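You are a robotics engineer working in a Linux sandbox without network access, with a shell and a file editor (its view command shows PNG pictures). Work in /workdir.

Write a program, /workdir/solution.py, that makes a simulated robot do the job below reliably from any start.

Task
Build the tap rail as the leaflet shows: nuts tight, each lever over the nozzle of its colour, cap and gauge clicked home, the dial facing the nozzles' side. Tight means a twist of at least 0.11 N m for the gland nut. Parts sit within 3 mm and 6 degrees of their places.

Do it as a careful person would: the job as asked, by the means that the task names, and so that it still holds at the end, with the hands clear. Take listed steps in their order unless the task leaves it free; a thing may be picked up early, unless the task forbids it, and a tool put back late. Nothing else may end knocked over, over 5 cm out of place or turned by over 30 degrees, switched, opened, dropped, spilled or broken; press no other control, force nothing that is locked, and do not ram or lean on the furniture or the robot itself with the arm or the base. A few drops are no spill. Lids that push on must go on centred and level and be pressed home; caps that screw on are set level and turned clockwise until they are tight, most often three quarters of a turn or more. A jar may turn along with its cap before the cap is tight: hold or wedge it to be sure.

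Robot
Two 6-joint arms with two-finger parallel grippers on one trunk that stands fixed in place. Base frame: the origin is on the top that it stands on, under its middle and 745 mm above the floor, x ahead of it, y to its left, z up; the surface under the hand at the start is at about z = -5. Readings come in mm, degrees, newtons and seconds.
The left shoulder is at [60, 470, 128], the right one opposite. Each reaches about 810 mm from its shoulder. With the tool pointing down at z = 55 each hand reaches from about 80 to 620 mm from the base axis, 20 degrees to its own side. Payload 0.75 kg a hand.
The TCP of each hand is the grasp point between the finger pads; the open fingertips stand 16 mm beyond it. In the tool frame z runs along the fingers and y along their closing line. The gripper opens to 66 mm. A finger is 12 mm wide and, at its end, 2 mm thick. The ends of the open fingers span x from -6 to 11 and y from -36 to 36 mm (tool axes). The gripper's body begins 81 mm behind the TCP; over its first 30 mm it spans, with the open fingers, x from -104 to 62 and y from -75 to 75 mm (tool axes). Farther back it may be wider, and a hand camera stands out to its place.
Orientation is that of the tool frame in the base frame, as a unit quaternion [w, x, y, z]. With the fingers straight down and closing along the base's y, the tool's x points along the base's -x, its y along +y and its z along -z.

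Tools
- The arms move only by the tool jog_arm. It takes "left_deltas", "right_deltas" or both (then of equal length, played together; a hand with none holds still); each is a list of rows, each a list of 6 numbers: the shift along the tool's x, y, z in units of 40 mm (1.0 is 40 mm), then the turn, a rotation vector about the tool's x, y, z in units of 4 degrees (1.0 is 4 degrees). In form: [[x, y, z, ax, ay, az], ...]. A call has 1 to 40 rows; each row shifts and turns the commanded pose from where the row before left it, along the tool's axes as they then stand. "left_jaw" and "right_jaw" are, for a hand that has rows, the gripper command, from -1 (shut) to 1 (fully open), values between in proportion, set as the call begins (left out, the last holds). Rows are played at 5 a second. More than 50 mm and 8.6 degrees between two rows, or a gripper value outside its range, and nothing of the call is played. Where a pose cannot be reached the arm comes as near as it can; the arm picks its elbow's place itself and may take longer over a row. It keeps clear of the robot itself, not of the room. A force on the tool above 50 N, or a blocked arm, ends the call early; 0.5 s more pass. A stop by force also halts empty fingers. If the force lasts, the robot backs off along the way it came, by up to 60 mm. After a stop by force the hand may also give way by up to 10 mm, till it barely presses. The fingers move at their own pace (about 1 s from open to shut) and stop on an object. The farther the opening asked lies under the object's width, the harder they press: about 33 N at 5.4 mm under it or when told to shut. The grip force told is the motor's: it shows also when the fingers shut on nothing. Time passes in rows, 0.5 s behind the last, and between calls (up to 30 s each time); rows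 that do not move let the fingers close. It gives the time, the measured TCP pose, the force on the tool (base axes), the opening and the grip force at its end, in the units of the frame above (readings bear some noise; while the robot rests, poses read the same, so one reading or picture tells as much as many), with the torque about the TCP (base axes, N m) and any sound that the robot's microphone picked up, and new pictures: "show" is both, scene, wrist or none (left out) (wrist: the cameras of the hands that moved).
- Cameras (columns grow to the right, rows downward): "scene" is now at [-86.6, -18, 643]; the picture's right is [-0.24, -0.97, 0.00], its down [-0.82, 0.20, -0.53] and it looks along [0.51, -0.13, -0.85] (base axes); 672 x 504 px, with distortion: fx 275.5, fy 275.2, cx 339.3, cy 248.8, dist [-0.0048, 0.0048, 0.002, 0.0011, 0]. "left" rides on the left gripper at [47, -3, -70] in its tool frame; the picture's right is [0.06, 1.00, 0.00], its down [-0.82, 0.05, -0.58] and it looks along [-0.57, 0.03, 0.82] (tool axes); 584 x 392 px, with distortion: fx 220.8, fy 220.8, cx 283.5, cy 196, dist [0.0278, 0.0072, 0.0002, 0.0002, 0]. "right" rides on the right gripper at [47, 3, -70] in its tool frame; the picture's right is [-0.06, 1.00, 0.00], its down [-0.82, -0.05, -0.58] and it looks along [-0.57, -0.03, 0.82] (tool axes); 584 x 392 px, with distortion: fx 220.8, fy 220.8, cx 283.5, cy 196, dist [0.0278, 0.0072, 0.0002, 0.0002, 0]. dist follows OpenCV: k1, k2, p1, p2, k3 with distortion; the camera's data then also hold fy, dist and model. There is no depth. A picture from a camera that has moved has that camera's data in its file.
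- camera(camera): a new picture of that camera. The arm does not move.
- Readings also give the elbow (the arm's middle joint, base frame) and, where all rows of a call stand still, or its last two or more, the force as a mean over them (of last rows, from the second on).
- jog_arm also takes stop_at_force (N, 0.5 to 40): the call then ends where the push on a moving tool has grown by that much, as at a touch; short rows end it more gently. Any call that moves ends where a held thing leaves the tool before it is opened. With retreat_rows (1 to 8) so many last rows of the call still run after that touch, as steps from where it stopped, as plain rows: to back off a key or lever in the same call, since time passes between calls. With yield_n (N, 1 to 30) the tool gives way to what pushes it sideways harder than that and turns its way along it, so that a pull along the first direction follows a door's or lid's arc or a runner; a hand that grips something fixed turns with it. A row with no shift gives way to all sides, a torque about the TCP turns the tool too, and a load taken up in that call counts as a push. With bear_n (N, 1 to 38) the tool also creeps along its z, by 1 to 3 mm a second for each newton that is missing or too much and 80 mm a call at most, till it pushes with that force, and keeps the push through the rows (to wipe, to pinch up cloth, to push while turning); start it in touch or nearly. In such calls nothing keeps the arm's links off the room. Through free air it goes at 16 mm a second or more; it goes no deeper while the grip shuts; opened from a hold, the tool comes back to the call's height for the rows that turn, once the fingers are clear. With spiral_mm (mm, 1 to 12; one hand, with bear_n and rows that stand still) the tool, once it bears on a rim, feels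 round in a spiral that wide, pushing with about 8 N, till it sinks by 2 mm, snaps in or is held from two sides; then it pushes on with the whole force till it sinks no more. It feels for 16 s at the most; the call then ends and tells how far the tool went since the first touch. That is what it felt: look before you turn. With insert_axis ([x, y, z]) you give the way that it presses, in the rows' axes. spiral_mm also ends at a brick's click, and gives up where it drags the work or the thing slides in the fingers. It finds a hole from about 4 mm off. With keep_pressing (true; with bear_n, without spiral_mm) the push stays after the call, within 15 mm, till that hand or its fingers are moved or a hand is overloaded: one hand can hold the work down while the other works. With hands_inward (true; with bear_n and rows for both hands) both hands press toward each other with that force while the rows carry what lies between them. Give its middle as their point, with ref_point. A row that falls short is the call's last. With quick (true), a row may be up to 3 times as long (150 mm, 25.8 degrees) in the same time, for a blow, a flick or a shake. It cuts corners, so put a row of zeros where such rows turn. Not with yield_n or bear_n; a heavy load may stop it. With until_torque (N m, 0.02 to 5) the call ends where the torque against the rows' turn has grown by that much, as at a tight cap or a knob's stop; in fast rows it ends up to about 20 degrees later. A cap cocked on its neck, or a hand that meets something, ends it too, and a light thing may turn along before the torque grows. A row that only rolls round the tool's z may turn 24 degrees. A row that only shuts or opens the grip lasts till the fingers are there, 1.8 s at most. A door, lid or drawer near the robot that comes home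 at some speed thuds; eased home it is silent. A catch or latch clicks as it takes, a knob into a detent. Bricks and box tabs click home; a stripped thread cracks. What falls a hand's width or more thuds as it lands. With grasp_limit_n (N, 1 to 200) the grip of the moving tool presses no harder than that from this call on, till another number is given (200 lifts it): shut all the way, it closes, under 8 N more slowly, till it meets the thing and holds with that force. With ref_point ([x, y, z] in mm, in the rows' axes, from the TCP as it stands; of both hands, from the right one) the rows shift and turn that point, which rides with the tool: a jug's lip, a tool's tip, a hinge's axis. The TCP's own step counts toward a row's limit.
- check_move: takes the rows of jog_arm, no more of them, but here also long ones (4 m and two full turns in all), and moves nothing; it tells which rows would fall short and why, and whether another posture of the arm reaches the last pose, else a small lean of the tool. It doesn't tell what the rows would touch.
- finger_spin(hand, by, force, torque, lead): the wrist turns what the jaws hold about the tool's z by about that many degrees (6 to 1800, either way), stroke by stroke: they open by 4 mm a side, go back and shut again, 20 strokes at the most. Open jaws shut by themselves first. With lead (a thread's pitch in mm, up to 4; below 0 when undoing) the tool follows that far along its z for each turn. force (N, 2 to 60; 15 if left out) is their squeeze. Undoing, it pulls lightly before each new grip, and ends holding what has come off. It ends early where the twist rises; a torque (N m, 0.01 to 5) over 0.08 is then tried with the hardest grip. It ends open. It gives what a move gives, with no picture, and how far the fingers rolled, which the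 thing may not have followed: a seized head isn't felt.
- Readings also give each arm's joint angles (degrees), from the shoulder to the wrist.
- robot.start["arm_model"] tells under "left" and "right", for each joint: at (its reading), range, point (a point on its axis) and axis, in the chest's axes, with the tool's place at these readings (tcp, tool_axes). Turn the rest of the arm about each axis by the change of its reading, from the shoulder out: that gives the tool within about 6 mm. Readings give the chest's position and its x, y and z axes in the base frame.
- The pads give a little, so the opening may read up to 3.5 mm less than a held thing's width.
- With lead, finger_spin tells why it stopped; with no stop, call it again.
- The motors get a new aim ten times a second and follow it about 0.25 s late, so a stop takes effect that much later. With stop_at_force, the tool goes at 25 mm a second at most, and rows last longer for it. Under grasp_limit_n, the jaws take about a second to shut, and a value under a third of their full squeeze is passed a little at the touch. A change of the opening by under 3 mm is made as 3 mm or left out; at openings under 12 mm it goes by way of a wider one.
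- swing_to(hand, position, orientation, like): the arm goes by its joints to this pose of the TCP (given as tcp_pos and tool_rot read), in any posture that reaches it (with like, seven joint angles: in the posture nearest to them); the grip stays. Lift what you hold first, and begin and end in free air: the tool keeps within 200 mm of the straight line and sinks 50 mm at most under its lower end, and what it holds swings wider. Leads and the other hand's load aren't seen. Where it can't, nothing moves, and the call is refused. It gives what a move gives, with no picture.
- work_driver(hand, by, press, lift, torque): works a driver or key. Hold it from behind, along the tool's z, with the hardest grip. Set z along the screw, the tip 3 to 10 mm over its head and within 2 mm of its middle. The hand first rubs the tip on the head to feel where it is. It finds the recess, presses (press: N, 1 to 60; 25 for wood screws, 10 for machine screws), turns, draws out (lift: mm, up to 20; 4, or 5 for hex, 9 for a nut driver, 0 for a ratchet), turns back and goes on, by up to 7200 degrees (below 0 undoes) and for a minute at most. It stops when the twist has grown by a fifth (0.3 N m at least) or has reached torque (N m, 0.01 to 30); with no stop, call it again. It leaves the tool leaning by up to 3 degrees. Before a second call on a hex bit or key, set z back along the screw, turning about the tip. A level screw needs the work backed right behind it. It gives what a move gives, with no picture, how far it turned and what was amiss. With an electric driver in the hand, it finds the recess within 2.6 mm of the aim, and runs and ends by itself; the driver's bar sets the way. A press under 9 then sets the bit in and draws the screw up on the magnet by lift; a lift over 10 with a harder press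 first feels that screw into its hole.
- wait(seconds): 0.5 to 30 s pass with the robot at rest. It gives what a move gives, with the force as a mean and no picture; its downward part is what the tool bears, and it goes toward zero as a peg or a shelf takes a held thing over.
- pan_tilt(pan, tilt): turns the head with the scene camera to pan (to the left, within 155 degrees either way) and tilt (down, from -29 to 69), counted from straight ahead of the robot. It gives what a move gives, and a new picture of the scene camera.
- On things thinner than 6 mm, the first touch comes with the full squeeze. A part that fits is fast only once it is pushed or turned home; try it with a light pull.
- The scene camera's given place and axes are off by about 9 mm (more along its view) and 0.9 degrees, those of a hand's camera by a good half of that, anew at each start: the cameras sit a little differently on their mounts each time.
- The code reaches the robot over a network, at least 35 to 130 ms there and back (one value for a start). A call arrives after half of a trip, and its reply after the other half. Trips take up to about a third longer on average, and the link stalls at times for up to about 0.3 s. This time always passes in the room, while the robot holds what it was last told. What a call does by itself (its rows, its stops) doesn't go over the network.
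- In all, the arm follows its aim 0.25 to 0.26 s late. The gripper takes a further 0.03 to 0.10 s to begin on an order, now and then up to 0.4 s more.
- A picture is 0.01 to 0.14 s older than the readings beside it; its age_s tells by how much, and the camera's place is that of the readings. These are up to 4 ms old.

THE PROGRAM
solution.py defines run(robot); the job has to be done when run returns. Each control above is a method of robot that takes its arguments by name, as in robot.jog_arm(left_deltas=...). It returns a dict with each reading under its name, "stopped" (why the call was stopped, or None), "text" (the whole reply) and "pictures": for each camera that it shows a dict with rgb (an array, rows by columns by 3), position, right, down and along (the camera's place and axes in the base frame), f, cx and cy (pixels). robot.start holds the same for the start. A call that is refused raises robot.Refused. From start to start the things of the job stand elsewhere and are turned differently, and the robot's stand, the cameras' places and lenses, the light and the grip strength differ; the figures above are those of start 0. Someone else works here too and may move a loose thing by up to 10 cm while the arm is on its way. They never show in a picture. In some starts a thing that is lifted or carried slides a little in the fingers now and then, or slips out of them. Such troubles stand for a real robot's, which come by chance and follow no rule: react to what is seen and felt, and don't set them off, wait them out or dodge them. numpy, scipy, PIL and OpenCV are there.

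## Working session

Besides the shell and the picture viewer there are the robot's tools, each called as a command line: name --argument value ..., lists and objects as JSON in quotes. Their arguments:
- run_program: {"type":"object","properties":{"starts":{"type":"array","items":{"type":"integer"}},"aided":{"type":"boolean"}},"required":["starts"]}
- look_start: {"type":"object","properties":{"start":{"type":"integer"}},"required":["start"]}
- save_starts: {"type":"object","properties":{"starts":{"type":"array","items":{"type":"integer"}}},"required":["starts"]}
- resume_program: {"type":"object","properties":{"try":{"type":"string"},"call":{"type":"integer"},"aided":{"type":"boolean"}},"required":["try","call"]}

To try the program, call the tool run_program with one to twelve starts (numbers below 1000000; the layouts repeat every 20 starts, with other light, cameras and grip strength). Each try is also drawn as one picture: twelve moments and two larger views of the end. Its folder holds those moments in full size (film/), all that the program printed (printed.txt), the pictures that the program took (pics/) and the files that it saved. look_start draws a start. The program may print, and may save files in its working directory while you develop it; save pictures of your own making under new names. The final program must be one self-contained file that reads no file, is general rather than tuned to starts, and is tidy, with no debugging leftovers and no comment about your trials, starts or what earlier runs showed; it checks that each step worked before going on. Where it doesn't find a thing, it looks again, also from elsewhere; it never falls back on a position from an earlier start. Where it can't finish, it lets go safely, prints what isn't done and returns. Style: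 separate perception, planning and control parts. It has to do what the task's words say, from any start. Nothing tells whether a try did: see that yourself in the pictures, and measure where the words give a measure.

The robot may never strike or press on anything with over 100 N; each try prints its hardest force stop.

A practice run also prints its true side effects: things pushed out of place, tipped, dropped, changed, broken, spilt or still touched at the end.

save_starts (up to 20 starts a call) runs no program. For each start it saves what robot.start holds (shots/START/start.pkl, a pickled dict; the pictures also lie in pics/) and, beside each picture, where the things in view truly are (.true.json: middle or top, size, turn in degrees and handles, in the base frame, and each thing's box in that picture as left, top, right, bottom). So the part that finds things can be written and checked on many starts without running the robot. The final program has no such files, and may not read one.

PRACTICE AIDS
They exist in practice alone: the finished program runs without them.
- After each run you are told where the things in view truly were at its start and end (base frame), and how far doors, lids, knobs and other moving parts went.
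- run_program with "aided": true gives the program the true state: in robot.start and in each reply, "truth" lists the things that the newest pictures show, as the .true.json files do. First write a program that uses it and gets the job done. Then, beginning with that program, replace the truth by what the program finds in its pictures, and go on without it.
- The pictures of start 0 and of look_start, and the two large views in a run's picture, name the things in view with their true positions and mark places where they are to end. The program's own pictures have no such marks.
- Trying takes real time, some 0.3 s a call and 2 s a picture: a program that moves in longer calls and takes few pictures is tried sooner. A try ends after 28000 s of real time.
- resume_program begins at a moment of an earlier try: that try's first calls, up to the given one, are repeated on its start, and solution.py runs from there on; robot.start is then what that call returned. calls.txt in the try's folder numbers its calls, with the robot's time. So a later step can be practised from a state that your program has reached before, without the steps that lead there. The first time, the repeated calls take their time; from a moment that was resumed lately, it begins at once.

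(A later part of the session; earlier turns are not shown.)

View /workdir/v/a.png

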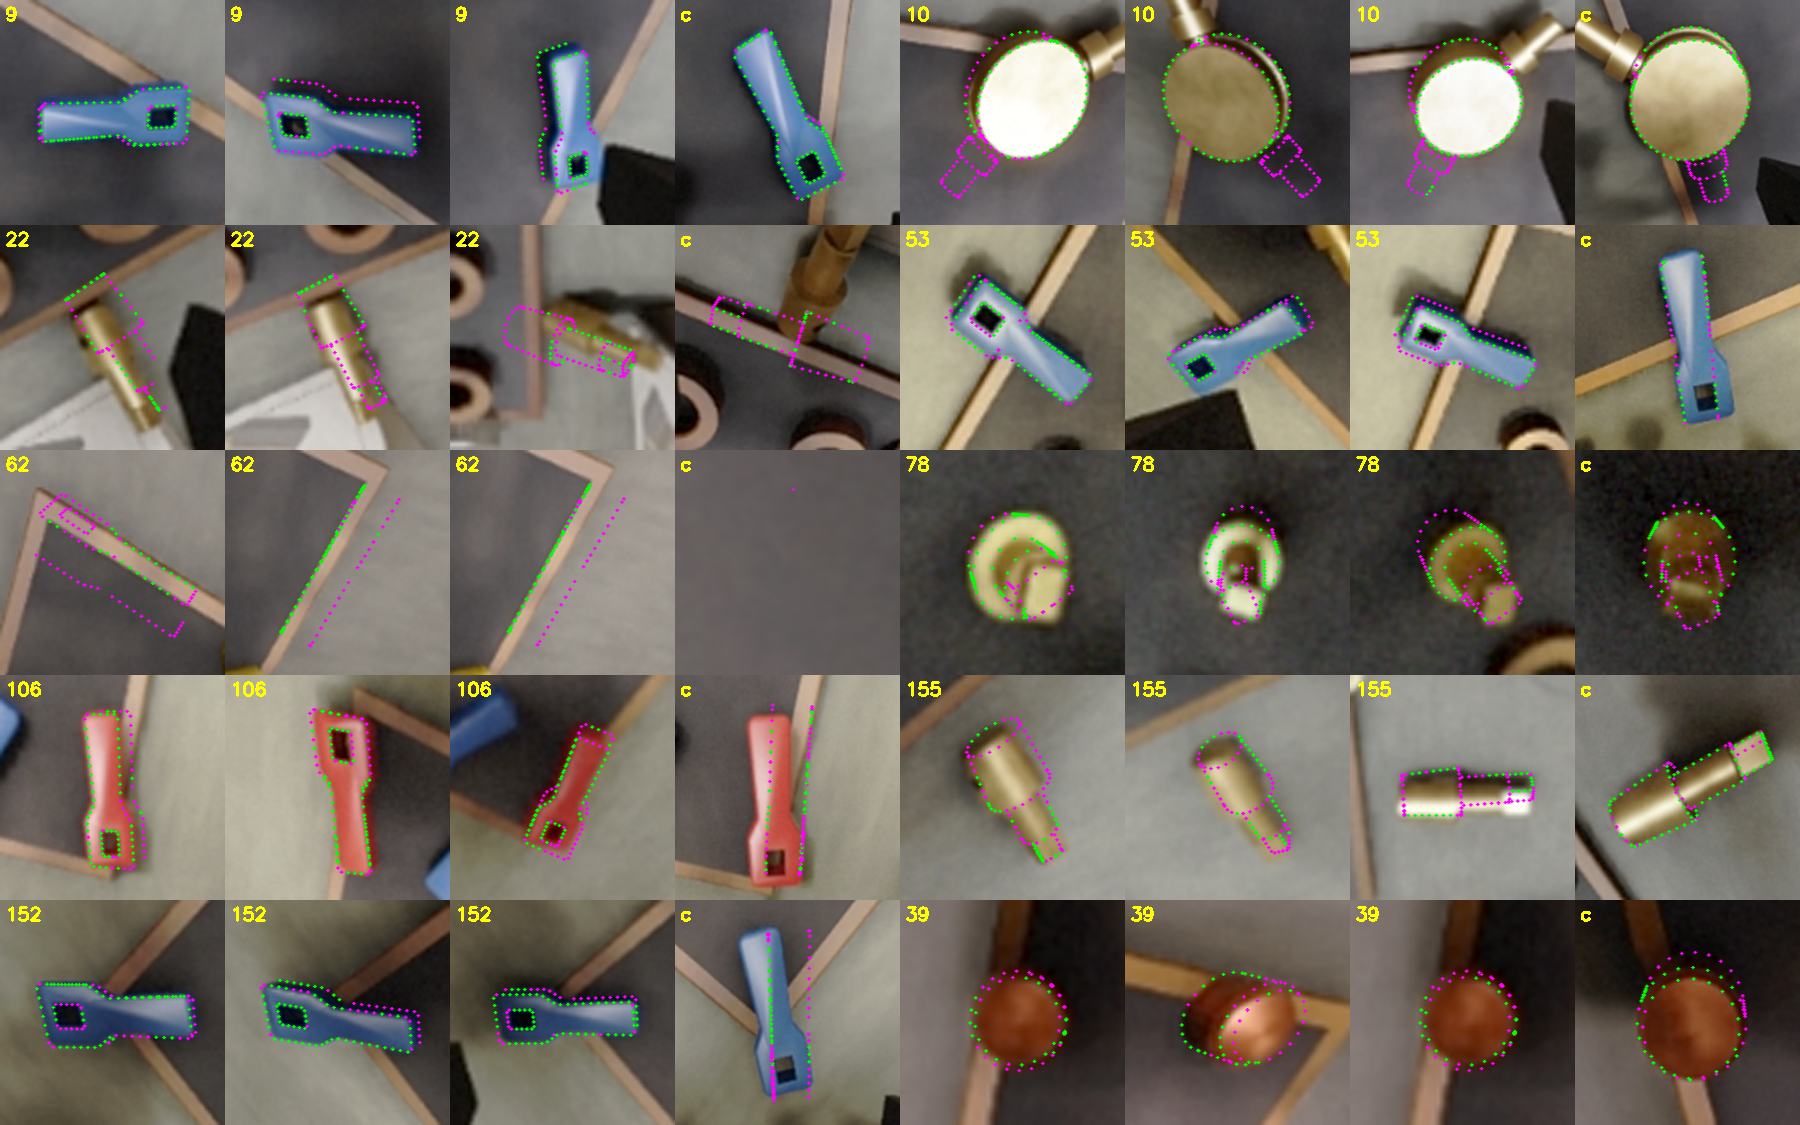

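```bash
cd /workdir && ls -la src dev | head -80 && wc -l src/*.py && cat src/00_head.py src/10_geometry.py src/20_shape.py
```

```text
dev:
total 524
drwxr-xr-x 2 agent agent   4096 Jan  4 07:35 .
drwxr-xr-x 9 agent agent   4096 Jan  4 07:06 ..
-rwxr-xr-x 1 agent agent    220 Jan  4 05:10 build.sh
-rw-r--r-- 1 agent agent   4132 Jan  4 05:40 c2.py
-rw-r--r-- 1 agent agent  97576 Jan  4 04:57 cal.pkl
-rw-r--r-- 1 agent agent   2035 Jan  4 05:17 cal2.pkl
-rw-r--r-- 1 agent agent   2060 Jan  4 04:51 common.py
-rw-r--r-- 1 agent agent 207118 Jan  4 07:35 d1.pkl
-rw-r--r-- 1 agent agent   1815 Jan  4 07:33 d1.py
-rw-r--r-- 1 agent agent    468 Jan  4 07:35 d1v.py
-rw-r--r-- 1 agent agent   1486 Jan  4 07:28 ds.py
-rw-r--r-- 1 agent agent   1090 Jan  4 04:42 e1.py
-rw-r--r-- 1 agent agent   1543 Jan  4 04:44 e2.py
-rw-r--r-- 1 agent agent   2596 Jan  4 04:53 e3.py
-rw-r--r-- 1 agent agent   2204 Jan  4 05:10 e4.py
-rw-r--r-- 1 agent agent   1870 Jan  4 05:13 e5.py
-rw-r--r-- 1 agent agent   1740 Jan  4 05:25 e6.py
-rw-r--r-- 1 agent agent   2200 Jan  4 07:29 e7.py
-rw-r--r-- 1 agent agent   3083 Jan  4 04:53 explib.py
-rw-r--r-- 1 agent agent   6420 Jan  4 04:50 fitcore.py
-rw-r--r-- 1 agent agent   1254 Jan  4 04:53 kin.py
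-rw-r--r-- 1 agent agent   1540 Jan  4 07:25 logbot.py
-rw-r--r-- 1 agent agent   2394 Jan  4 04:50 m1.py
-rw-r--r-- 1 agent agent    970 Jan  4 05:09 m10.py
-rw-r--r-- 1 agent agent   2388 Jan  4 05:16 m11.py
-rw-r--r-- 1 agent agent   1600 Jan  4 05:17 m12.py
-rw-r--r-- 1 agent agent    607 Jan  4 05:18 m13.py
-rw-r--r-- 1 agent agent   1721 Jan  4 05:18 m14.py
-rw-r--r-- 1 agent agent    400 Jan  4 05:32 m15.py
-rw-r--r-- 1 agent agent   1350 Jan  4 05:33 m16.py
-rw-r--r-- 1 agent agent   1719 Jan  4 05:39 m17.py
-rw-r--r-- 1 agent agent   1777 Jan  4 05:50 m18.py
-rw-r--r-- 1 agent agent   2902 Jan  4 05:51 m19.py
-rw-r--r-- 1 agent agent   2338 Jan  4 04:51 m2.py
-rw-r--r-- 1 agent agent   1914 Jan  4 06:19 m20.py
-rw-r--r-- 1 agent agent    769 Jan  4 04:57 m3.py
-rw-r--r-- 1 agent agent   1356 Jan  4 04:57 m4.py
-rw-r--r-- 1 agent agent   1775 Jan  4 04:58 m5.py
-rw-r--r-- 1 agent agent    368 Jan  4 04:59 m6.py
-rw-r--r-- 1 agent agent    849 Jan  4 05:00 m7.py
-rw-r--r-- 1 agent agent   2488 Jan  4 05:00 m8.py
-rw-r--r-- 1 agent agent   4309 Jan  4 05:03 m9.py
-rw-r--r-- 1 agent agent   3007 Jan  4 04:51 rail_geo.pkl
-rw-r--r-- 1 agent agent    639 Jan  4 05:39 show.py
-rw-r--r-- 1 agent agent    328 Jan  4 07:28 t.py
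-rw-r--r-- 1 agent agent    938 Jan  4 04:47 viewlog.py
-rw-r--r-- 1 agent agent   6420 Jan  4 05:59 x0.py
-rw-r--r-- 1 agent agent   1799 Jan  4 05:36 x1.py
-rw-r--r-- 1 agent agent   1524 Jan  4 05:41 x2.py
-rw-r--r-- 1 agent agent   1560 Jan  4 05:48 x3.py
-rw-r--r-- 1 agent agent   2682 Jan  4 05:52 x4.py
-rw-r--r-- 1 agent agent   3855 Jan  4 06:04 x5.py
-rw-r--r-- 1 agent agent   1769 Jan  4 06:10 x6.py
-rw-r--r-- 1 agent agent   1610 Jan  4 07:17 x7.py

src:
total 92
drwxr-xr-x 2 agent agent  4096 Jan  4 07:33 .
drwxr-xr-x 9 agent agent  4096 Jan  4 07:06 ..
-rw-r--r-- 1 agent agent   177 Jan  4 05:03 00_head.py
-rw-r--r-- 1 agent agent  2265 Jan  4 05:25 10_geometry.py
-rw-r--r-- 1 agent agent  6552 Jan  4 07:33 20_shape.py
-rw-r--r-- 1 agent agent  5735 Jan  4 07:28 25_models.py
-rw-r--r-- 1 agent agent  3375 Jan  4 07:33 27_kinds.py
-rw-r--r-- 1 agent agent  4943 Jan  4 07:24 30_linkage.py
-rw-r--r-- 1 agent agent 11207 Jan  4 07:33 40_view.py
-rw-r--r-- 1 agent agent  5187 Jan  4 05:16 45_survey.py
-rw-r--r-- 1 agent agent  3063 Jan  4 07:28 50_bench.py
-rw-r--r-- 1 agent agent  1966 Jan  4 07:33 55_parts.py
-rw-r--r-- 1 agent agent  3735 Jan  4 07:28 60_paths.py
-rw-r--r-- 1 agent agent  7126 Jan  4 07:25 70_arm.py
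-rw-r--r-- 1 agent agent  5512 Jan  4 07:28 80_hand.py
    9 src/00_head.py
   82 src/10_geometry.py
  126 src/20_shape.py
  159 src/25_models.py
   65 src/27_kinds.py
  102 src/30_linkage.py
  221 src/40_view.py
  110 src/45_survey.py
   63 src/50_bench.py
   39 src/55_parts.py
   70 src/60_paths.py
  155 src/70_arm.py
  102 src/80_hand.py
 1303 total
import collections
import copy
import itertools
import math

import cv2
import numpy as np
from scipy.optimize import least_squares
from scipy.spatial.transform import Rotation
# ----------------------------------------------------------------------------
# Geometry. Lengths are in mm, angles in degrees, poses are 4 x 4 matrices.
# ----------------------------------------------------------------------------

X, Y, Z = np.eye(3)


def unit(v):
    v = np.asarray(v, float)
    return v / np.maximum(np.linalg.norm(v, axis=-1, keepdims=True), 1e-12)


def rotation(vector):
    """Rotation matrix of a rotation vector in degrees."""
    return cv2.Rodrigues(np.radians(np.asarray(vector, float)))[0]


def rotation_vector(matrix):
    return Rotation.from_matrix(matrix[:3, :3]).as_rotvec(degrees=True)


def pose(position=(0, 0, 0), matrix=None):
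    result = np.eye(4)
    result[:3, 3] = position
    if matrix is not None:
        result[:3, :3] = matrix
    return result


def shift(x, y, z):
    return pose((x, y, z))


def turn(axis, angle):
    return pose(matrix=rotation(np.asarray(axis, float) * angle))


def inverse(p):
    return pose(-p[:3, :3].T @ p[:3, 3], p[:3, :3].T)


def apply(p, points):
    return np.asarray(points, float) @ p[:3, :3].T + p[:3, 3]


def nudge(p, step):
    """The pose shifted by step[:3] and turned about its own origin by step[3:]."""
    return pose(p[:3, 3] + step[:3], rotation(step[3:]) @ p[:3, :3])


def difference(p, reference):
    """The step that nudges reference onto p."""
    return np.r_[p[:3, 3] - reference[:3, 3], rotation_vector(p[:3, :3] @ reference[:3, :3].T)]


def angle_between(a, b):
    return math.degrees(math.acos(float(np.clip(unit(a) @ unit(b), -1, 1))))


def alignment(a, b):
    """The smallest rotation that takes direction a to direction b."""
    axis = np.cross(a, b)
    if np.linalg.norm(axis) < 1e-9:
        axis = np.cross(a, X if abs(unit(a)[0]) < 0.9 else Y)
    return rotation(unit(axis) * angle_between(a, b))


def heading(direction):
    return math.degrees(math.atan2(direction[1], direction[0]))


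def wrap(angle, period=360.0):
    return (angle + period / 2) % period - period / 2


def distance(a, b):
    return float(np.linalg.norm(np.asarray(a, float) - np.asarray(b, float)))


def level(p, z=0.0):
    """The upright pose at height z with the same place and heading."""
    return pose((*p[:2, 3], z), rotation(Z * heading(p[:3, 0])))


class Shape:
    """A rigid thing made of frusta and boxes, with the edges that a camera sees of it.

    An edge is a row of points, each with its step along the edge and a polarity:
    1 where the left of the edge, seen from outside, is the darker side, 0 where
    that isn't known.
    """

    def __init__(self):
        self.points, self.steps = np.zeros((0, 3)), np.zeros((0, 3))
        self.polarity = np.zeros(0)
        self.cone_frames, self.cones = np.zeros((0, 4, 4)), np.zeros((0, 5))
        self.box_frames, self.boxes = np.zeros((0, 4, 4)), np.zeros((0, 3))

    def edge(self, points, steps, polarity=0):
        self.points = np.vstack([self.points, points])
        self.steps = np.vstack([self.steps, steps])
        self.polarity = np.r_[self.polarity, np.broadcast_to(polarity, len(points))]

    def line(self, a, b, count, polarity=0):
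        a, step = np.array(a, float), np.subtract(b, a) / count
        self.edge(a + np.outer(np.arange(count) + 0.5, step), np.tile(step, (count, 1)), polarity)

    def loop(self, corners, counts, polarity=0):
        for a, b, count in zip(corners, np.roll(corners, -1, axis=0), itertools.cycle(counts)):
            if count:
                self.line(a, b, count, polarity)

    def rectangle(self, low, high, z, counts, polarity=0):
        (x0, y0), (x1, y1) = low, high
        self.loop([(x0, y0, z), (x1, y0, z), (x1, y1, z), (x0, y1, z)], counts, polarity)

    def ring(self, radius, z, count, polarity=0, frame=np.eye(4)):
        t = (np.arange(count) + 0.5) * 2 * np.pi / count
        points = np.c_[radius * np.cos(t), radius * np.sin(t), np.full(count, z)]
        steps = np.c_[-np.sin(t), np.cos(t), 0 * t] * 2 * np.pi * radius / count
        self.edge(apply(frame, points), steps @ frame[:3, :3].T, polarity)

    def cone(self, r0, z0, r1, z1, count=0, frame=np.eye(4)):
        """A frustum about the frame's z, with count points on each side of its silhouette."""
        self.cone_frames = np.vstack([self.cone_frames, [frame]])
        self.cones = np.vstack([self.cones, [r0, z0, r1, z1, count]])

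    def box(self, low, high, frame=np.eye(4)):
        middle = frame @ pose(np.add(low, high) / 2)
        self.box_frames = np.vstack([self.box_frames, [middle]])
        self.boxes = np.vstack([self.boxes, np.subtract(high, low) / 2])

    def add(self, other, frame=np.eye(4), edges=True):
        if edges:
            self.edge(apply(frame, other.points), other.steps @ frame[:3, :3].T, other.polarity)
        self.cone_frames = np.vstack([self.cone_frames, frame @ other.cone_frames])
        self.cones = np.vstack([self.cones, other.cones * [1, 1, 1, 1, edges]])
        self.box_frames = np.vstack([self.box_frames, frame @ other.box_frames])
        self.boxes = np.vstack([self.boxes, other.boxes])
        return self

    def near(self, point, reach):
        """The solids that come within reach of a point."""
        close, result = self._distances(point)[:, 0] < reach, Shape()
        boxes, cones = close[:len(self.boxes)], close[len(self.boxes):]
        result.box_frames, result.boxes = self.box_frames[boxes], self.boxes[boxes]
        result.cone_frames, result.cones = self.cone_frames[cones], self.cones[cones]
        return result

    def outline(self, eye):
        """Points, steps and polarities of all edges and silhouettes, hidden or not."""
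        points, steps = [self.points], [self.steps]
        for frame, (r0, z0, r1, z1, count) in zip(self.cone_frames, self.cones):
            if not count:
                continue
            e = (eye - frame[:3, 3]) @ frame[:3, :3]
            at_eye = r0 + (r1 - r0) * (e[2] - z0) / (z1 - z0)
            spread = math.acos(max(-1, min(1, at_eye / max(math.hypot(e[0], e[1]), 1e-6))))
            for angle in math.atan2(e[1], e[0]) + np.array([spread, -spread]):
                out = np.array([math.cos(angle), math.sin(angle), 0])
                step = ((r1 - r0) * out + (z1 - z0) * Z) / count
                row = r0 * out + z0 * Z + np.outer(np.arange(count) + 0.5, step)
                points.append(apply(frame, row))
                steps.append(np.tile(frame[:3, :3] @ step, (int(count), 1)))
        points = np.vstack(points)
        polarity = np.r_[self.polarity, np.zeros(len(points) - len(self.polarity))]
        return points, np.vstack(steps), polarity

    @staticmethod
    def _local(frames, points):
        return (np.reshape(points, (1, -1, 3)) - frames[:, None, :3, 3]) @ frames[:, :3, :3]

    def hides(self, points, eye, skin=0.25):
        """Which points the solids hide from the eye."""
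        p = self._local(self.box_frames, points)
        d = self._local(self.box_frames, eye) - p + 1e-9
        half = self.boxes[:, None] - skin
        a, b = (-half - p) / d, (half - p) / d
        hidden = (np.minimum(a, b).max(2).clip(0) < np.maximum(a, b).min(2).clip(None, 1)).any(0)

        p = self._local(self.cone_frames, points)
        d = self._local(self.cone_frames, eye) - p + 1e-9
        r0, z0, r1, z1 = self.cones.T[:4, :, None]
        a, b = (z0 + skin - p[..., 2]) / d[..., 2], (z1 - skin - p[..., 2]) / d[..., 2]
        enter, leave = np.minimum(a, b).clip(0), np.maximum(a, b).clip(None, 1)
        slope = (r1 - r0) / (z1 - z0)
        radius, growth = r0 - skin + slope * (p[..., 2] - z0), slope * d[..., 2]
        a = d[..., 0] ** 2 + d[..., 1] ** 2 - growth ** 2 + 1e-9
        b = p[..., 0] * d[..., 0] + p[..., 1] * d[..., 1] - radius * growth
        c = p[..., 0] ** 2 + p[..., 1] ** 2 - radius ** 2
        nearest = np.minimum(np.maximum(-b / a, enter), leave)
        inside = np.any([(a * t + 2 * b) * t + c < 0 for t in (enter, nearest, leave)], axis=0)
        return hidden | (inside & (enter < leave)).any(0)

    def _distances(self, points):
        q = np.abs(self._local(self.box_frames, points)) - self.boxes[:, None]
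        boxes = np.linalg.norm(q.clip(0), axis=2) + q.max(2).clip(None, 0)
        p = self._local(self.cone_frames, points)
        r0, z0, r1, z1 = self.cones.T[:4, :, None]
        along = np.maximum(z0 - p[..., 2], p[..., 2] - z1)
        radius = r0 + (r1 - r0) * ((p[..., 2] - z0) / (z1 - z0)).clip(0, 1)
        across = np.hypot(p[..., 0], p[..., 1]) - radius
        cones = np.hypot(along.clip(0), across.clip(0)) + np.maximum(along, across).clip(None, 0)
        return np.vstack([boxes, cones])

    def clearance(self, points):
        """Distance of each point from the nearest solid, below zero inside it."""
        return self._distances(points).min(0, initial=1e3)
```

```bash
cd /workdir && cat src/25_models.py src/27_kinds.py src/30_linkage.py
```

```text
# ----------------------------------------------------------------------------
# The things of the job. The rail's frame has x from the spigot to the socket,
# the nozzles toward -y, and its origin under the middle of the plate.
# ----------------------------------------------------------------------------

BOSSES = (-66.0, 0.0, 66.0)
SPIGOT, SOCKET = -120.0, 120.0
BAR_TOP, BOSS_TOP, SPIGOT_TOP, SOCKET_TOP = 28.1, 54.0, 45.0, 44.6
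BOARD_TOP = 10.0


def rail_shape():
    s = Shape()
    s.box((-145.3, -38.3, 0), (145.3, 38.3, 7.2))
    s.rectangle((-145.3, -38.3), (145.3, 38.3), 7.2, [24, 8])
    s.box((-137.3, -14.9, 7.2), (137.3, 14.9, BAR_TOP))
    s.rectangle((-137.3, -14.9), (137.3, 14.9), BAR_TOP, [48, 8])
    for x in BOSSES:
        boss, nozzle = shift(x, 0, 0), shift(x, 0, 19.5) @ turn(X, 90)
        s.cone(15, BAR_TOP, 15, 46.2, 3, boss)
        s.cone(12.6, 46.2, 12.6, BOSS_TOP, 2, boss)
        s.ring(15, BAR_TOP, 20, 0, boss)
        s.ring(15, 46.2, 16, 0, boss)
        s.ring(12.6, BOSS_TOP, 20, 0, boss)
        s.ring(10.75, BOSS_TOP, 28, 1, boss)
        s.cone(8.1, 14.9, 8.1, 21, 1, nozzle)
        s.ring(8.1, 21, 10, 0, nozzle)
        s.cone(4.5, 21, 4.5, 39.2, 5, nozzle)
    s.cone(4.5, 14.9, 4.5, 39.2, 5, shift(-100, 0, 19.5) @ turn(X, -90))
    spigot, socket = shift(SPIGOT, 0, 0), shift(SOCKET, 0, 0)
    s.cone(10, BAR_TOP, 10, 33, 1, spigot)
    s.cone(6, 33, 6, SPIGOT_TOP, 3, spigot)
    s.ring(10, 33, 20, 0, spigot)
    s.ring(3.2, SPIGOT_TOP, 12, 1, spigot)
    s.cone(11, BAR_TOP, 11, SOCKET_TOP, 4, socket)
    s.ring(11, BAR_TOP, 20, 0, socket)
    s.ring(11, SOCKET_TOP, 20, 0, socket)
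    s.ring(6.9, SOCKET_TOP, 18, 1, socket)
    return s


PLUG_HOLDERS = [(x, 70.6, 17.6, 10.3, 26.0) for x in (-65.4, 0, 65.4)]
GAUGE_HOLDERS = [(0, 60.5, 14.1, 7.0, 25.0)]


def board_shape(holders):
    """A parts board with its wooden border and its holder rings."""
    s = Shape()
    s.box((-100, -110, 0), (100, 110, BOARD_TOP))
    s.rectangle((-99.7, -109.7), (99.7, 109.7), BOARD_TOP, [24])
    s.rectangle((-93.6, -103.6), (93.6, 103.6), BOARD_TOP, [24], 1)
    for x, y, outer, inner, top in holders:
        s.cone(outer, BOARD_TOP, outer, top, 0, shift(x, y, 0))
        s.ring(outer, top, 24, 0, shift(x, y, 0))
        s.ring(inner, top, 16, 1, shift(x, y, 0))
    return s


def leaflet_shape():
    """The leaflet: a sheet that leans back from its front edge, and the stand behind it."""
    s, lean = Shape(), turn(X, -27)
    s.box((-210, 0, 0), (210, 30, 297), lean)
    s.box((-210, 90, 0), (210, 193, 170))
    s.loop(apply(lean, [(-210, 0, 0), (210, 0, 0), (210, 0, 297), (-210, 0, 297)]), [30, 20], -1)
    return s


def robot_shape():
    """What stands of the robot on the table: the head's pole and the arms' feet."""
    s = Shape()
    s.cone(62, -10, 62, 25)
    s.cone(40, 25, 40, 650)
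    for y in (-470, 470):
        s.box((-140, y - 110, -10), (176, y + 110, 4))
        s.cone(104, 0, 104, 22, 0, shift(60, y, 0))
        s.cone(76, 22, 76, 165, 0, shift(60, y, 0))
    return s


def room_shape():
    """The table under the middle of the work place, and the bounds that the arms stay within."""
    s = Shape()
    s.box((-1000, -1000, -100), (1000, 1000, 0))
    s.box((345, -1000, 0), (1000, 1000, 1000))
    for y in (-1000, 710):
        s.box((-1000, y, 0), (1000, y + 290, 1000))
    return s


def key_shape():
    """The head of a plug's stem: a flat key whose long side runs along y, like the plug's bore."""
    s = Shape()
    s.box((-3.4, -4.65, 44.8), (3.4, 4.65, 55))
    s.rectangle((-3.4, -4.65), (3.4, 4.65), 55, [4, 5])
    for x, y in itertools.product((-3.4, 3.4), (-4.65, 4.65)):
        s.line((x, y, 44.8), (x, y, 55), 4)
    return s


def plug_shape():
    s = key_shape()
    s.cone(8.6, 0, 10.1, 24, 8)
    s.cone(6, 24, 6, 44.8, 7)
    for radius, z, count in (8.6, 0, 18), (10.1, 24, 24), (6, 24, 10), (6, 44.8, 14):
        s.ring(radius, z, count)
    return s


def nut_shape():
    s = Shape()
    s.cone(18, 0, 18, 12.2, 4)
    s.cone(18, 12.2, 16.65, 14)
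    for radius, z, count in (17.9, 0, 32), (18, 12.2, 32), (16.65, 14, 32), (6.55, 14, 20):
        s.ring(radius, z, count)
    s.ring(14, 0, 28, 1, turn(X, 180))
    return s


def cap_shape():
    s = Shape()
    s.cone(11.1, 0, 11.1, 15.6, 6)
    s.cone(11.1, 15.6, 9.7, 18.8)
    s.cone(9.7, 18.8, 3, 20)
    for radius, z, count in (11.1, 0, 24), (11.1, 15.6, 24), (9.7, 18.8, 20):
        s.ring(radius, z, count)
    s.ring(6.6, 0, 18, 1, turn(X, 180))
    return s


def lever_shape():
    """A lever, with its hole about z and its handle toward -y."""
    s = Shape()
    s.box((-9.95, -10, 0), (9.95, 9.8, 14))
    s.box((-6.2, -45.8, 0), (6.2, -10, 14))
    side = [(9.95, 9.8), (9.95, -8.8), (5.85, -15), (6.8, -45.8)]
    plan = side + [(-x, y) for x, y in side[::-1]]
    for z in (0.25, 13.75):
        s.loop([(x, y, z) for x, y in plan], [7, 3, 10, 5, 10, 3, 7, 7])
    hole = [(-3.85, -5.15, 0), (3.85, -5.15, 0), (3.85, 5.15, 0), (-3.85, 5.15, 0)]
    for frame in shift(0, 0, 14), turn(Y, 180):
        s.loop(apply(frame, hole), [4, 5], 1)
    return s


def gauge_shape():
    """The gauge, with z from the tip of its stem upward and its dial toward -y."""
    s, body = Shape(), shift(0, 0, 51.5) @ turn(X, -90)
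    s.cone(23.9, -11, 23.9, 10.5, 5, body)
    s.cone(25.2, -11, 25.2, -9.5, 0, body)
    for radius, z, count in (22.8, -11, 36), (25.2, -11, 44), (23.9, 10.5, 44):
        s.ring(radius, z, count, 0, body)
    s.cone(6.05, 0, 6.05, 15.9, 6)
    s.cone(9.1, 15.9, 9.1, 24, 4)
    s.cone(5, 24, 5, 28)
    for radius, z, count in (6.05, 0, 12), (9.1, 15.9, 16), (9.1, 24, 16):
        s.ring(radius, z, count)
    return s


# Where a part can be pinched: a closing line of None is any line across its axis. The depths say
# how far the fingertips may reach beyond the point, the best first. A rough hold only serves to
# carry the part to another place on the table.
Hold = collections.namedtuple("Hold", "point closing width depths rough", defaults=[False])


class Kind:
    """A sort of part.

    tint is its colour against the table's, rests are the turns in which it lies on a level floor,
    the most useful first, leans are turns in which it may lean on something, and twins are the
    poses in which it is the same as before.
    """

    def __init__(self, name, shape, tint, rests, leans, twins, holds):
        self.name, self.shape, self.tint, self.twins, self.holds = name, shape, np.array(tint), twins, holds
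        self.rests, self.leans = ([pose(matrix=rotation(v)) for v in turns] for turns in (rests, leans))
        self.round = holds[0].closing is None
        self.middle = (shape.points.min(0) + shape.points.max(0)) / 2
        self.radius = np.linalg.norm(shape.points - self.middle, axis=1).max()
        lattice = self.middle + np.array(list(itertools.product(range(-39, 40, 3), repeat=3)))
        self.core = lattice[shape.clearance(lattice) < -2]

    def standing(self, attitude, spot):
        """The pose with that attitude whose middle is over spot and whose lowest point is level with it."""
        turned = pose(matrix=attitude[:3, :3])
        return pose(spot - np.r_[apply(turned, self.middle)[:2], apply(turned, self.shape.points)[:, 2].min()]) @ turned


def yaws(step):
    return [turn(Z, angle) for angle in range(0, 360, step)]


def lever_kind(colour, tint):
    holds = [Hold((0, 0, 7), X, 19.9, (5.5, 3.5, 2)), Hold((0, -29, 7), X, 12.6, (5.5, 3), True),
             Hold((0, -14, 7), Z, 14, (6, 3), True), Hold((0, -18, 7), Y, 55.6, (4, 2), True)]
    return Kind(f"{colour} lever", lever_shape(), tint, [(0, 0, 0), (4, 90, 4)],
                [(18, 0, 0), (-18, 0, 0), (0, 35, 0), (0, -35, 0)], [np.eye(4), shift(0, 0, 14) @ turn(Y, 180)], holds)


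RAIL, KEY = rail_shape(), key_shape()
PLUG = Kind("taper plug", plug_shape(), (0, 0), [(0, 0, 0), (86.5, 0, 0)], [(62, 0, 0), (105, 0, 0)], yaws(180),
            [Hold((0, 0, 36), None, 12, (9, 7, 5, 3.5)), Hold((0, 0, 18), None, 20, (7, 4), True)])
NUT = Kind("gland nut", nut_shape(), (0, 0), [(0, 0, 0), (90, 0, 0), (180, 0, 0)], [(27, 0, 0), (55, 0, 0)], yaws(15),
           [Hold((0, 0, 7), None, 36, (5.5, 3.5, 2))])
CAP = Kind("blanking cap", cap_shape(), (0, 0), [(0, 0, 0), (90, 0, 0), (180, 0, 0)], [(35, 0, 0)], yaws(15),
           [Hold((0, 0, 9), None, 22.2, (6, 4, 2.5))])
GAUGE = Kind("pressure gauge", gauge_shape(), (0, 0), [(90, 0, 0), (-90, 0, 0)],
             [(72, 0, 0), (108, 0, 0), (88, 16, -16), (88, -16, 16)], [np.eye(4)],
             [Hold((0, 0, 51.5), X, 48.5, (7, 5, 3)), Hold((0, 0, 60), Y, 22, (9,))])
LEVERS = [lever_kind("red", (0, 0)), lever_kind("yellow", (0, 0)), lever_kind("blue", (0, 0))]


class Part:
    """A part, with its pose on the bench, or its grasp (its pose in the tool's frame) while it is held."""

    def __init__(self, kind, place):
        self.kind, self.shape, self.pose = kind, kind.shape, place
        self.grasp, self.hold = None, None

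    @property
    def middle(self):
        return apply(self.pose, self.kind.middle)


# ----------------------------------------------------------------------------
# The robot: its joints, and the outline and bulk of its hands.
# ----------------------------------------------------------------------------

DOWN = np.diag([-1.0, 1.0, -1.0])
FULL_OPENING = 66.0
FINGERTIP = 17.5
PAD_X = 3.0


class Linkage:
    """One arm's waist, shoulder, elbow, forearm roll, wrist pitch and wrist roll."""

    LINKS = [(0, 0, 0), (0, 0, 0), (60, 0, 300), (0, 0, 0), (0, 0, 300), (0, 0, 0)]
    AXES = [Z, Y, Y, Z, Y, Z]
    HAND = 199.7
    LOW = np.array([-150, -70, 32, -120, 14, -168])
    HIGH = np.array([150, 64, 168, 120, 120, 168])

    def __init__(self, side):
        self.sign = 1 if side == "right" else -1
        self.shoulder = np.array([60.0, -470.0 * self.sign, 128.0])

    def frames(self, joints):
        frame, result = pose(self.shoulder), []
        for link, axis, angle in zip(self.LINKS, self.AXES, joints):
            frame = frame @ pose(link, rotation(axis * angle))
            result.append(frame)
        return result

    def tool(self, joints):
        return self.frames(joints)[-1] @ shift(0, 0, self.HAND)

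    def joints(self, tools):
        """The joint angles, elbow up, that bring the tool to each pose or as near as can be."""
        wrist = tools[..., :3, 3] - self.HAND * tools[..., :3, 2] - self.shoulder
        x, y, z = np.moveaxis(wrist, -1, 0)
        upper, lower, crank = math.hypot(60, 300), 300.0, math.atan2(60, 300)
        span = np.minimum(np.linalg.norm(wrist, axis=-1), upper + lower)
        inner = np.arccos(np.clip((upper ** 2 + span ** 2 - lower ** 2) / (2 * upper * span), -1, 1))
        outer = np.arccos(np.clip((span ** 2 - upper ** 2 - lower ** 2) / (2 * upper * lower), -1, 1))
        waist, shoulder, elbow = np.arctan2(y, x), np.arctan2(np.hypot(x, y), z) - inner - crank, outer + crank
        rows = np.moveaxis(tools[..., :3, :3], (-2, -1), (0, 1))
        outward, across = (np.cos(a) * rows[0] + np.sin(a) * rows[1] for a in (waist, waist + np.pi / 2))
        under, along = (np.cos(a) * outward - np.sin(a) * rows[2]
                        for a in (shoulder + elbow, shoulder + elbow - np.pi / 2))
        hand = np.arctan2(across[2], under[2]), np.arccos(along[2].clip(-1, 1)), np.arctan2(along[1], -along[0])
        return np.degrees(np.stack([waist, shoulder, elbow, *hand], -1))

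    def margin(self, joints):
        """How many degrees the joints are inside the range that is used."""
        return np.minimum(joints - self.LOW, self.HIGH - joints).min(-1)

    def jacobian(self, joints):
        """The tool's shift (mm) and turn (degrees) for each degree of each joint."""
        frames = self.frames(joints)
        axes = np.array([frame[:3, :3] @ axis for frame, axis in zip(frames, self.AXES)])
        levers = apply(frames[-1], (0, 0, self.HAND)) - np.array(frames)[:, :3, 3]
        return np.c_[np.radians(np.cross(axes, levers)), axes].T

    def sag(self, joints):
        """The moment of the arm's weight on each joint, as a share of that at full stretch."""
        pitch = np.radians([joints[1], joints[1] + joints[2]])
        frames = self.frames(joints)
        hand = frames[-1][:3, 2]
        forward = hand @ rotation(Z * joints[0])[:, 0]
        elbow = 0.85 * np.sin(pitch[1]) + 0.15 * forward
        return np.array([0, 0.6 * np.sin(pitch[0] + 0.18) + 0.4 * elbow, elbow, 0,
                         np.cross(hand, -Z) @ frames[4][:3, 1], 0])


def finger_corners(opening, side):
    """Corners of a finger as its camera sees them: outer edge, the tip's two ends, inner edge."""
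    corners = np.array([(14.5, 12.6, -12), (8.4, -0.1, 17.5), (-1.9, -0.1, 17.6), (-19.5, 4.2, -38)])
    return (corners + Y * 0.51 * opening) * [1, side, 1]


def finger_outline(opening):
    shape = Shape()
    for side in (1, -1):
        outer, front, back, inner = finger_corners(opening, side)
        shape.line(outer, front, 16, side)
        shape.line(front, back, 5, side)
        shape.line(back, inner, 26, side)
    return shape


def hand_balls(opening):
    """Rows of x, y, z and radius in the tool frame that stand for the fingers and the gripper."""
    balls = []
    for z in (17.5, 13, 8, 2, -5, -13, -22, -32, -44, -56, -70):
        back, front, thick = (np.interp(-z, [-17.5, 12, 48], v) for v in
                              ([-3, -12, -27], [9, 16, 28], [2.5, 12.6, 24]))
        for x in np.linspace(back, front, 3 if z > 0 else 5):
            for y in itertools.product((-1, 1), (0.51 * opening, 0.51 * opening + thick)):
                balls.append((x, y[0] * y[1], z, 0 if z > 0 else 1.5))
    balls += [(x, y, -93, 14) for x in (-12, 12) for y in range(-66, 67, 22)]
    balls += [(50, 0, -80, 19), (35, 0, -112, 16), (-55, 0, -115, 16), (0, 0, -135, 42), (0, 0, -195, 46)]
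    balls += [(x, y, z, 21) for x, z in ((-80, -132), (-106, -124)) for y in (-18, 18)]
    return np.array(balls, float)
```

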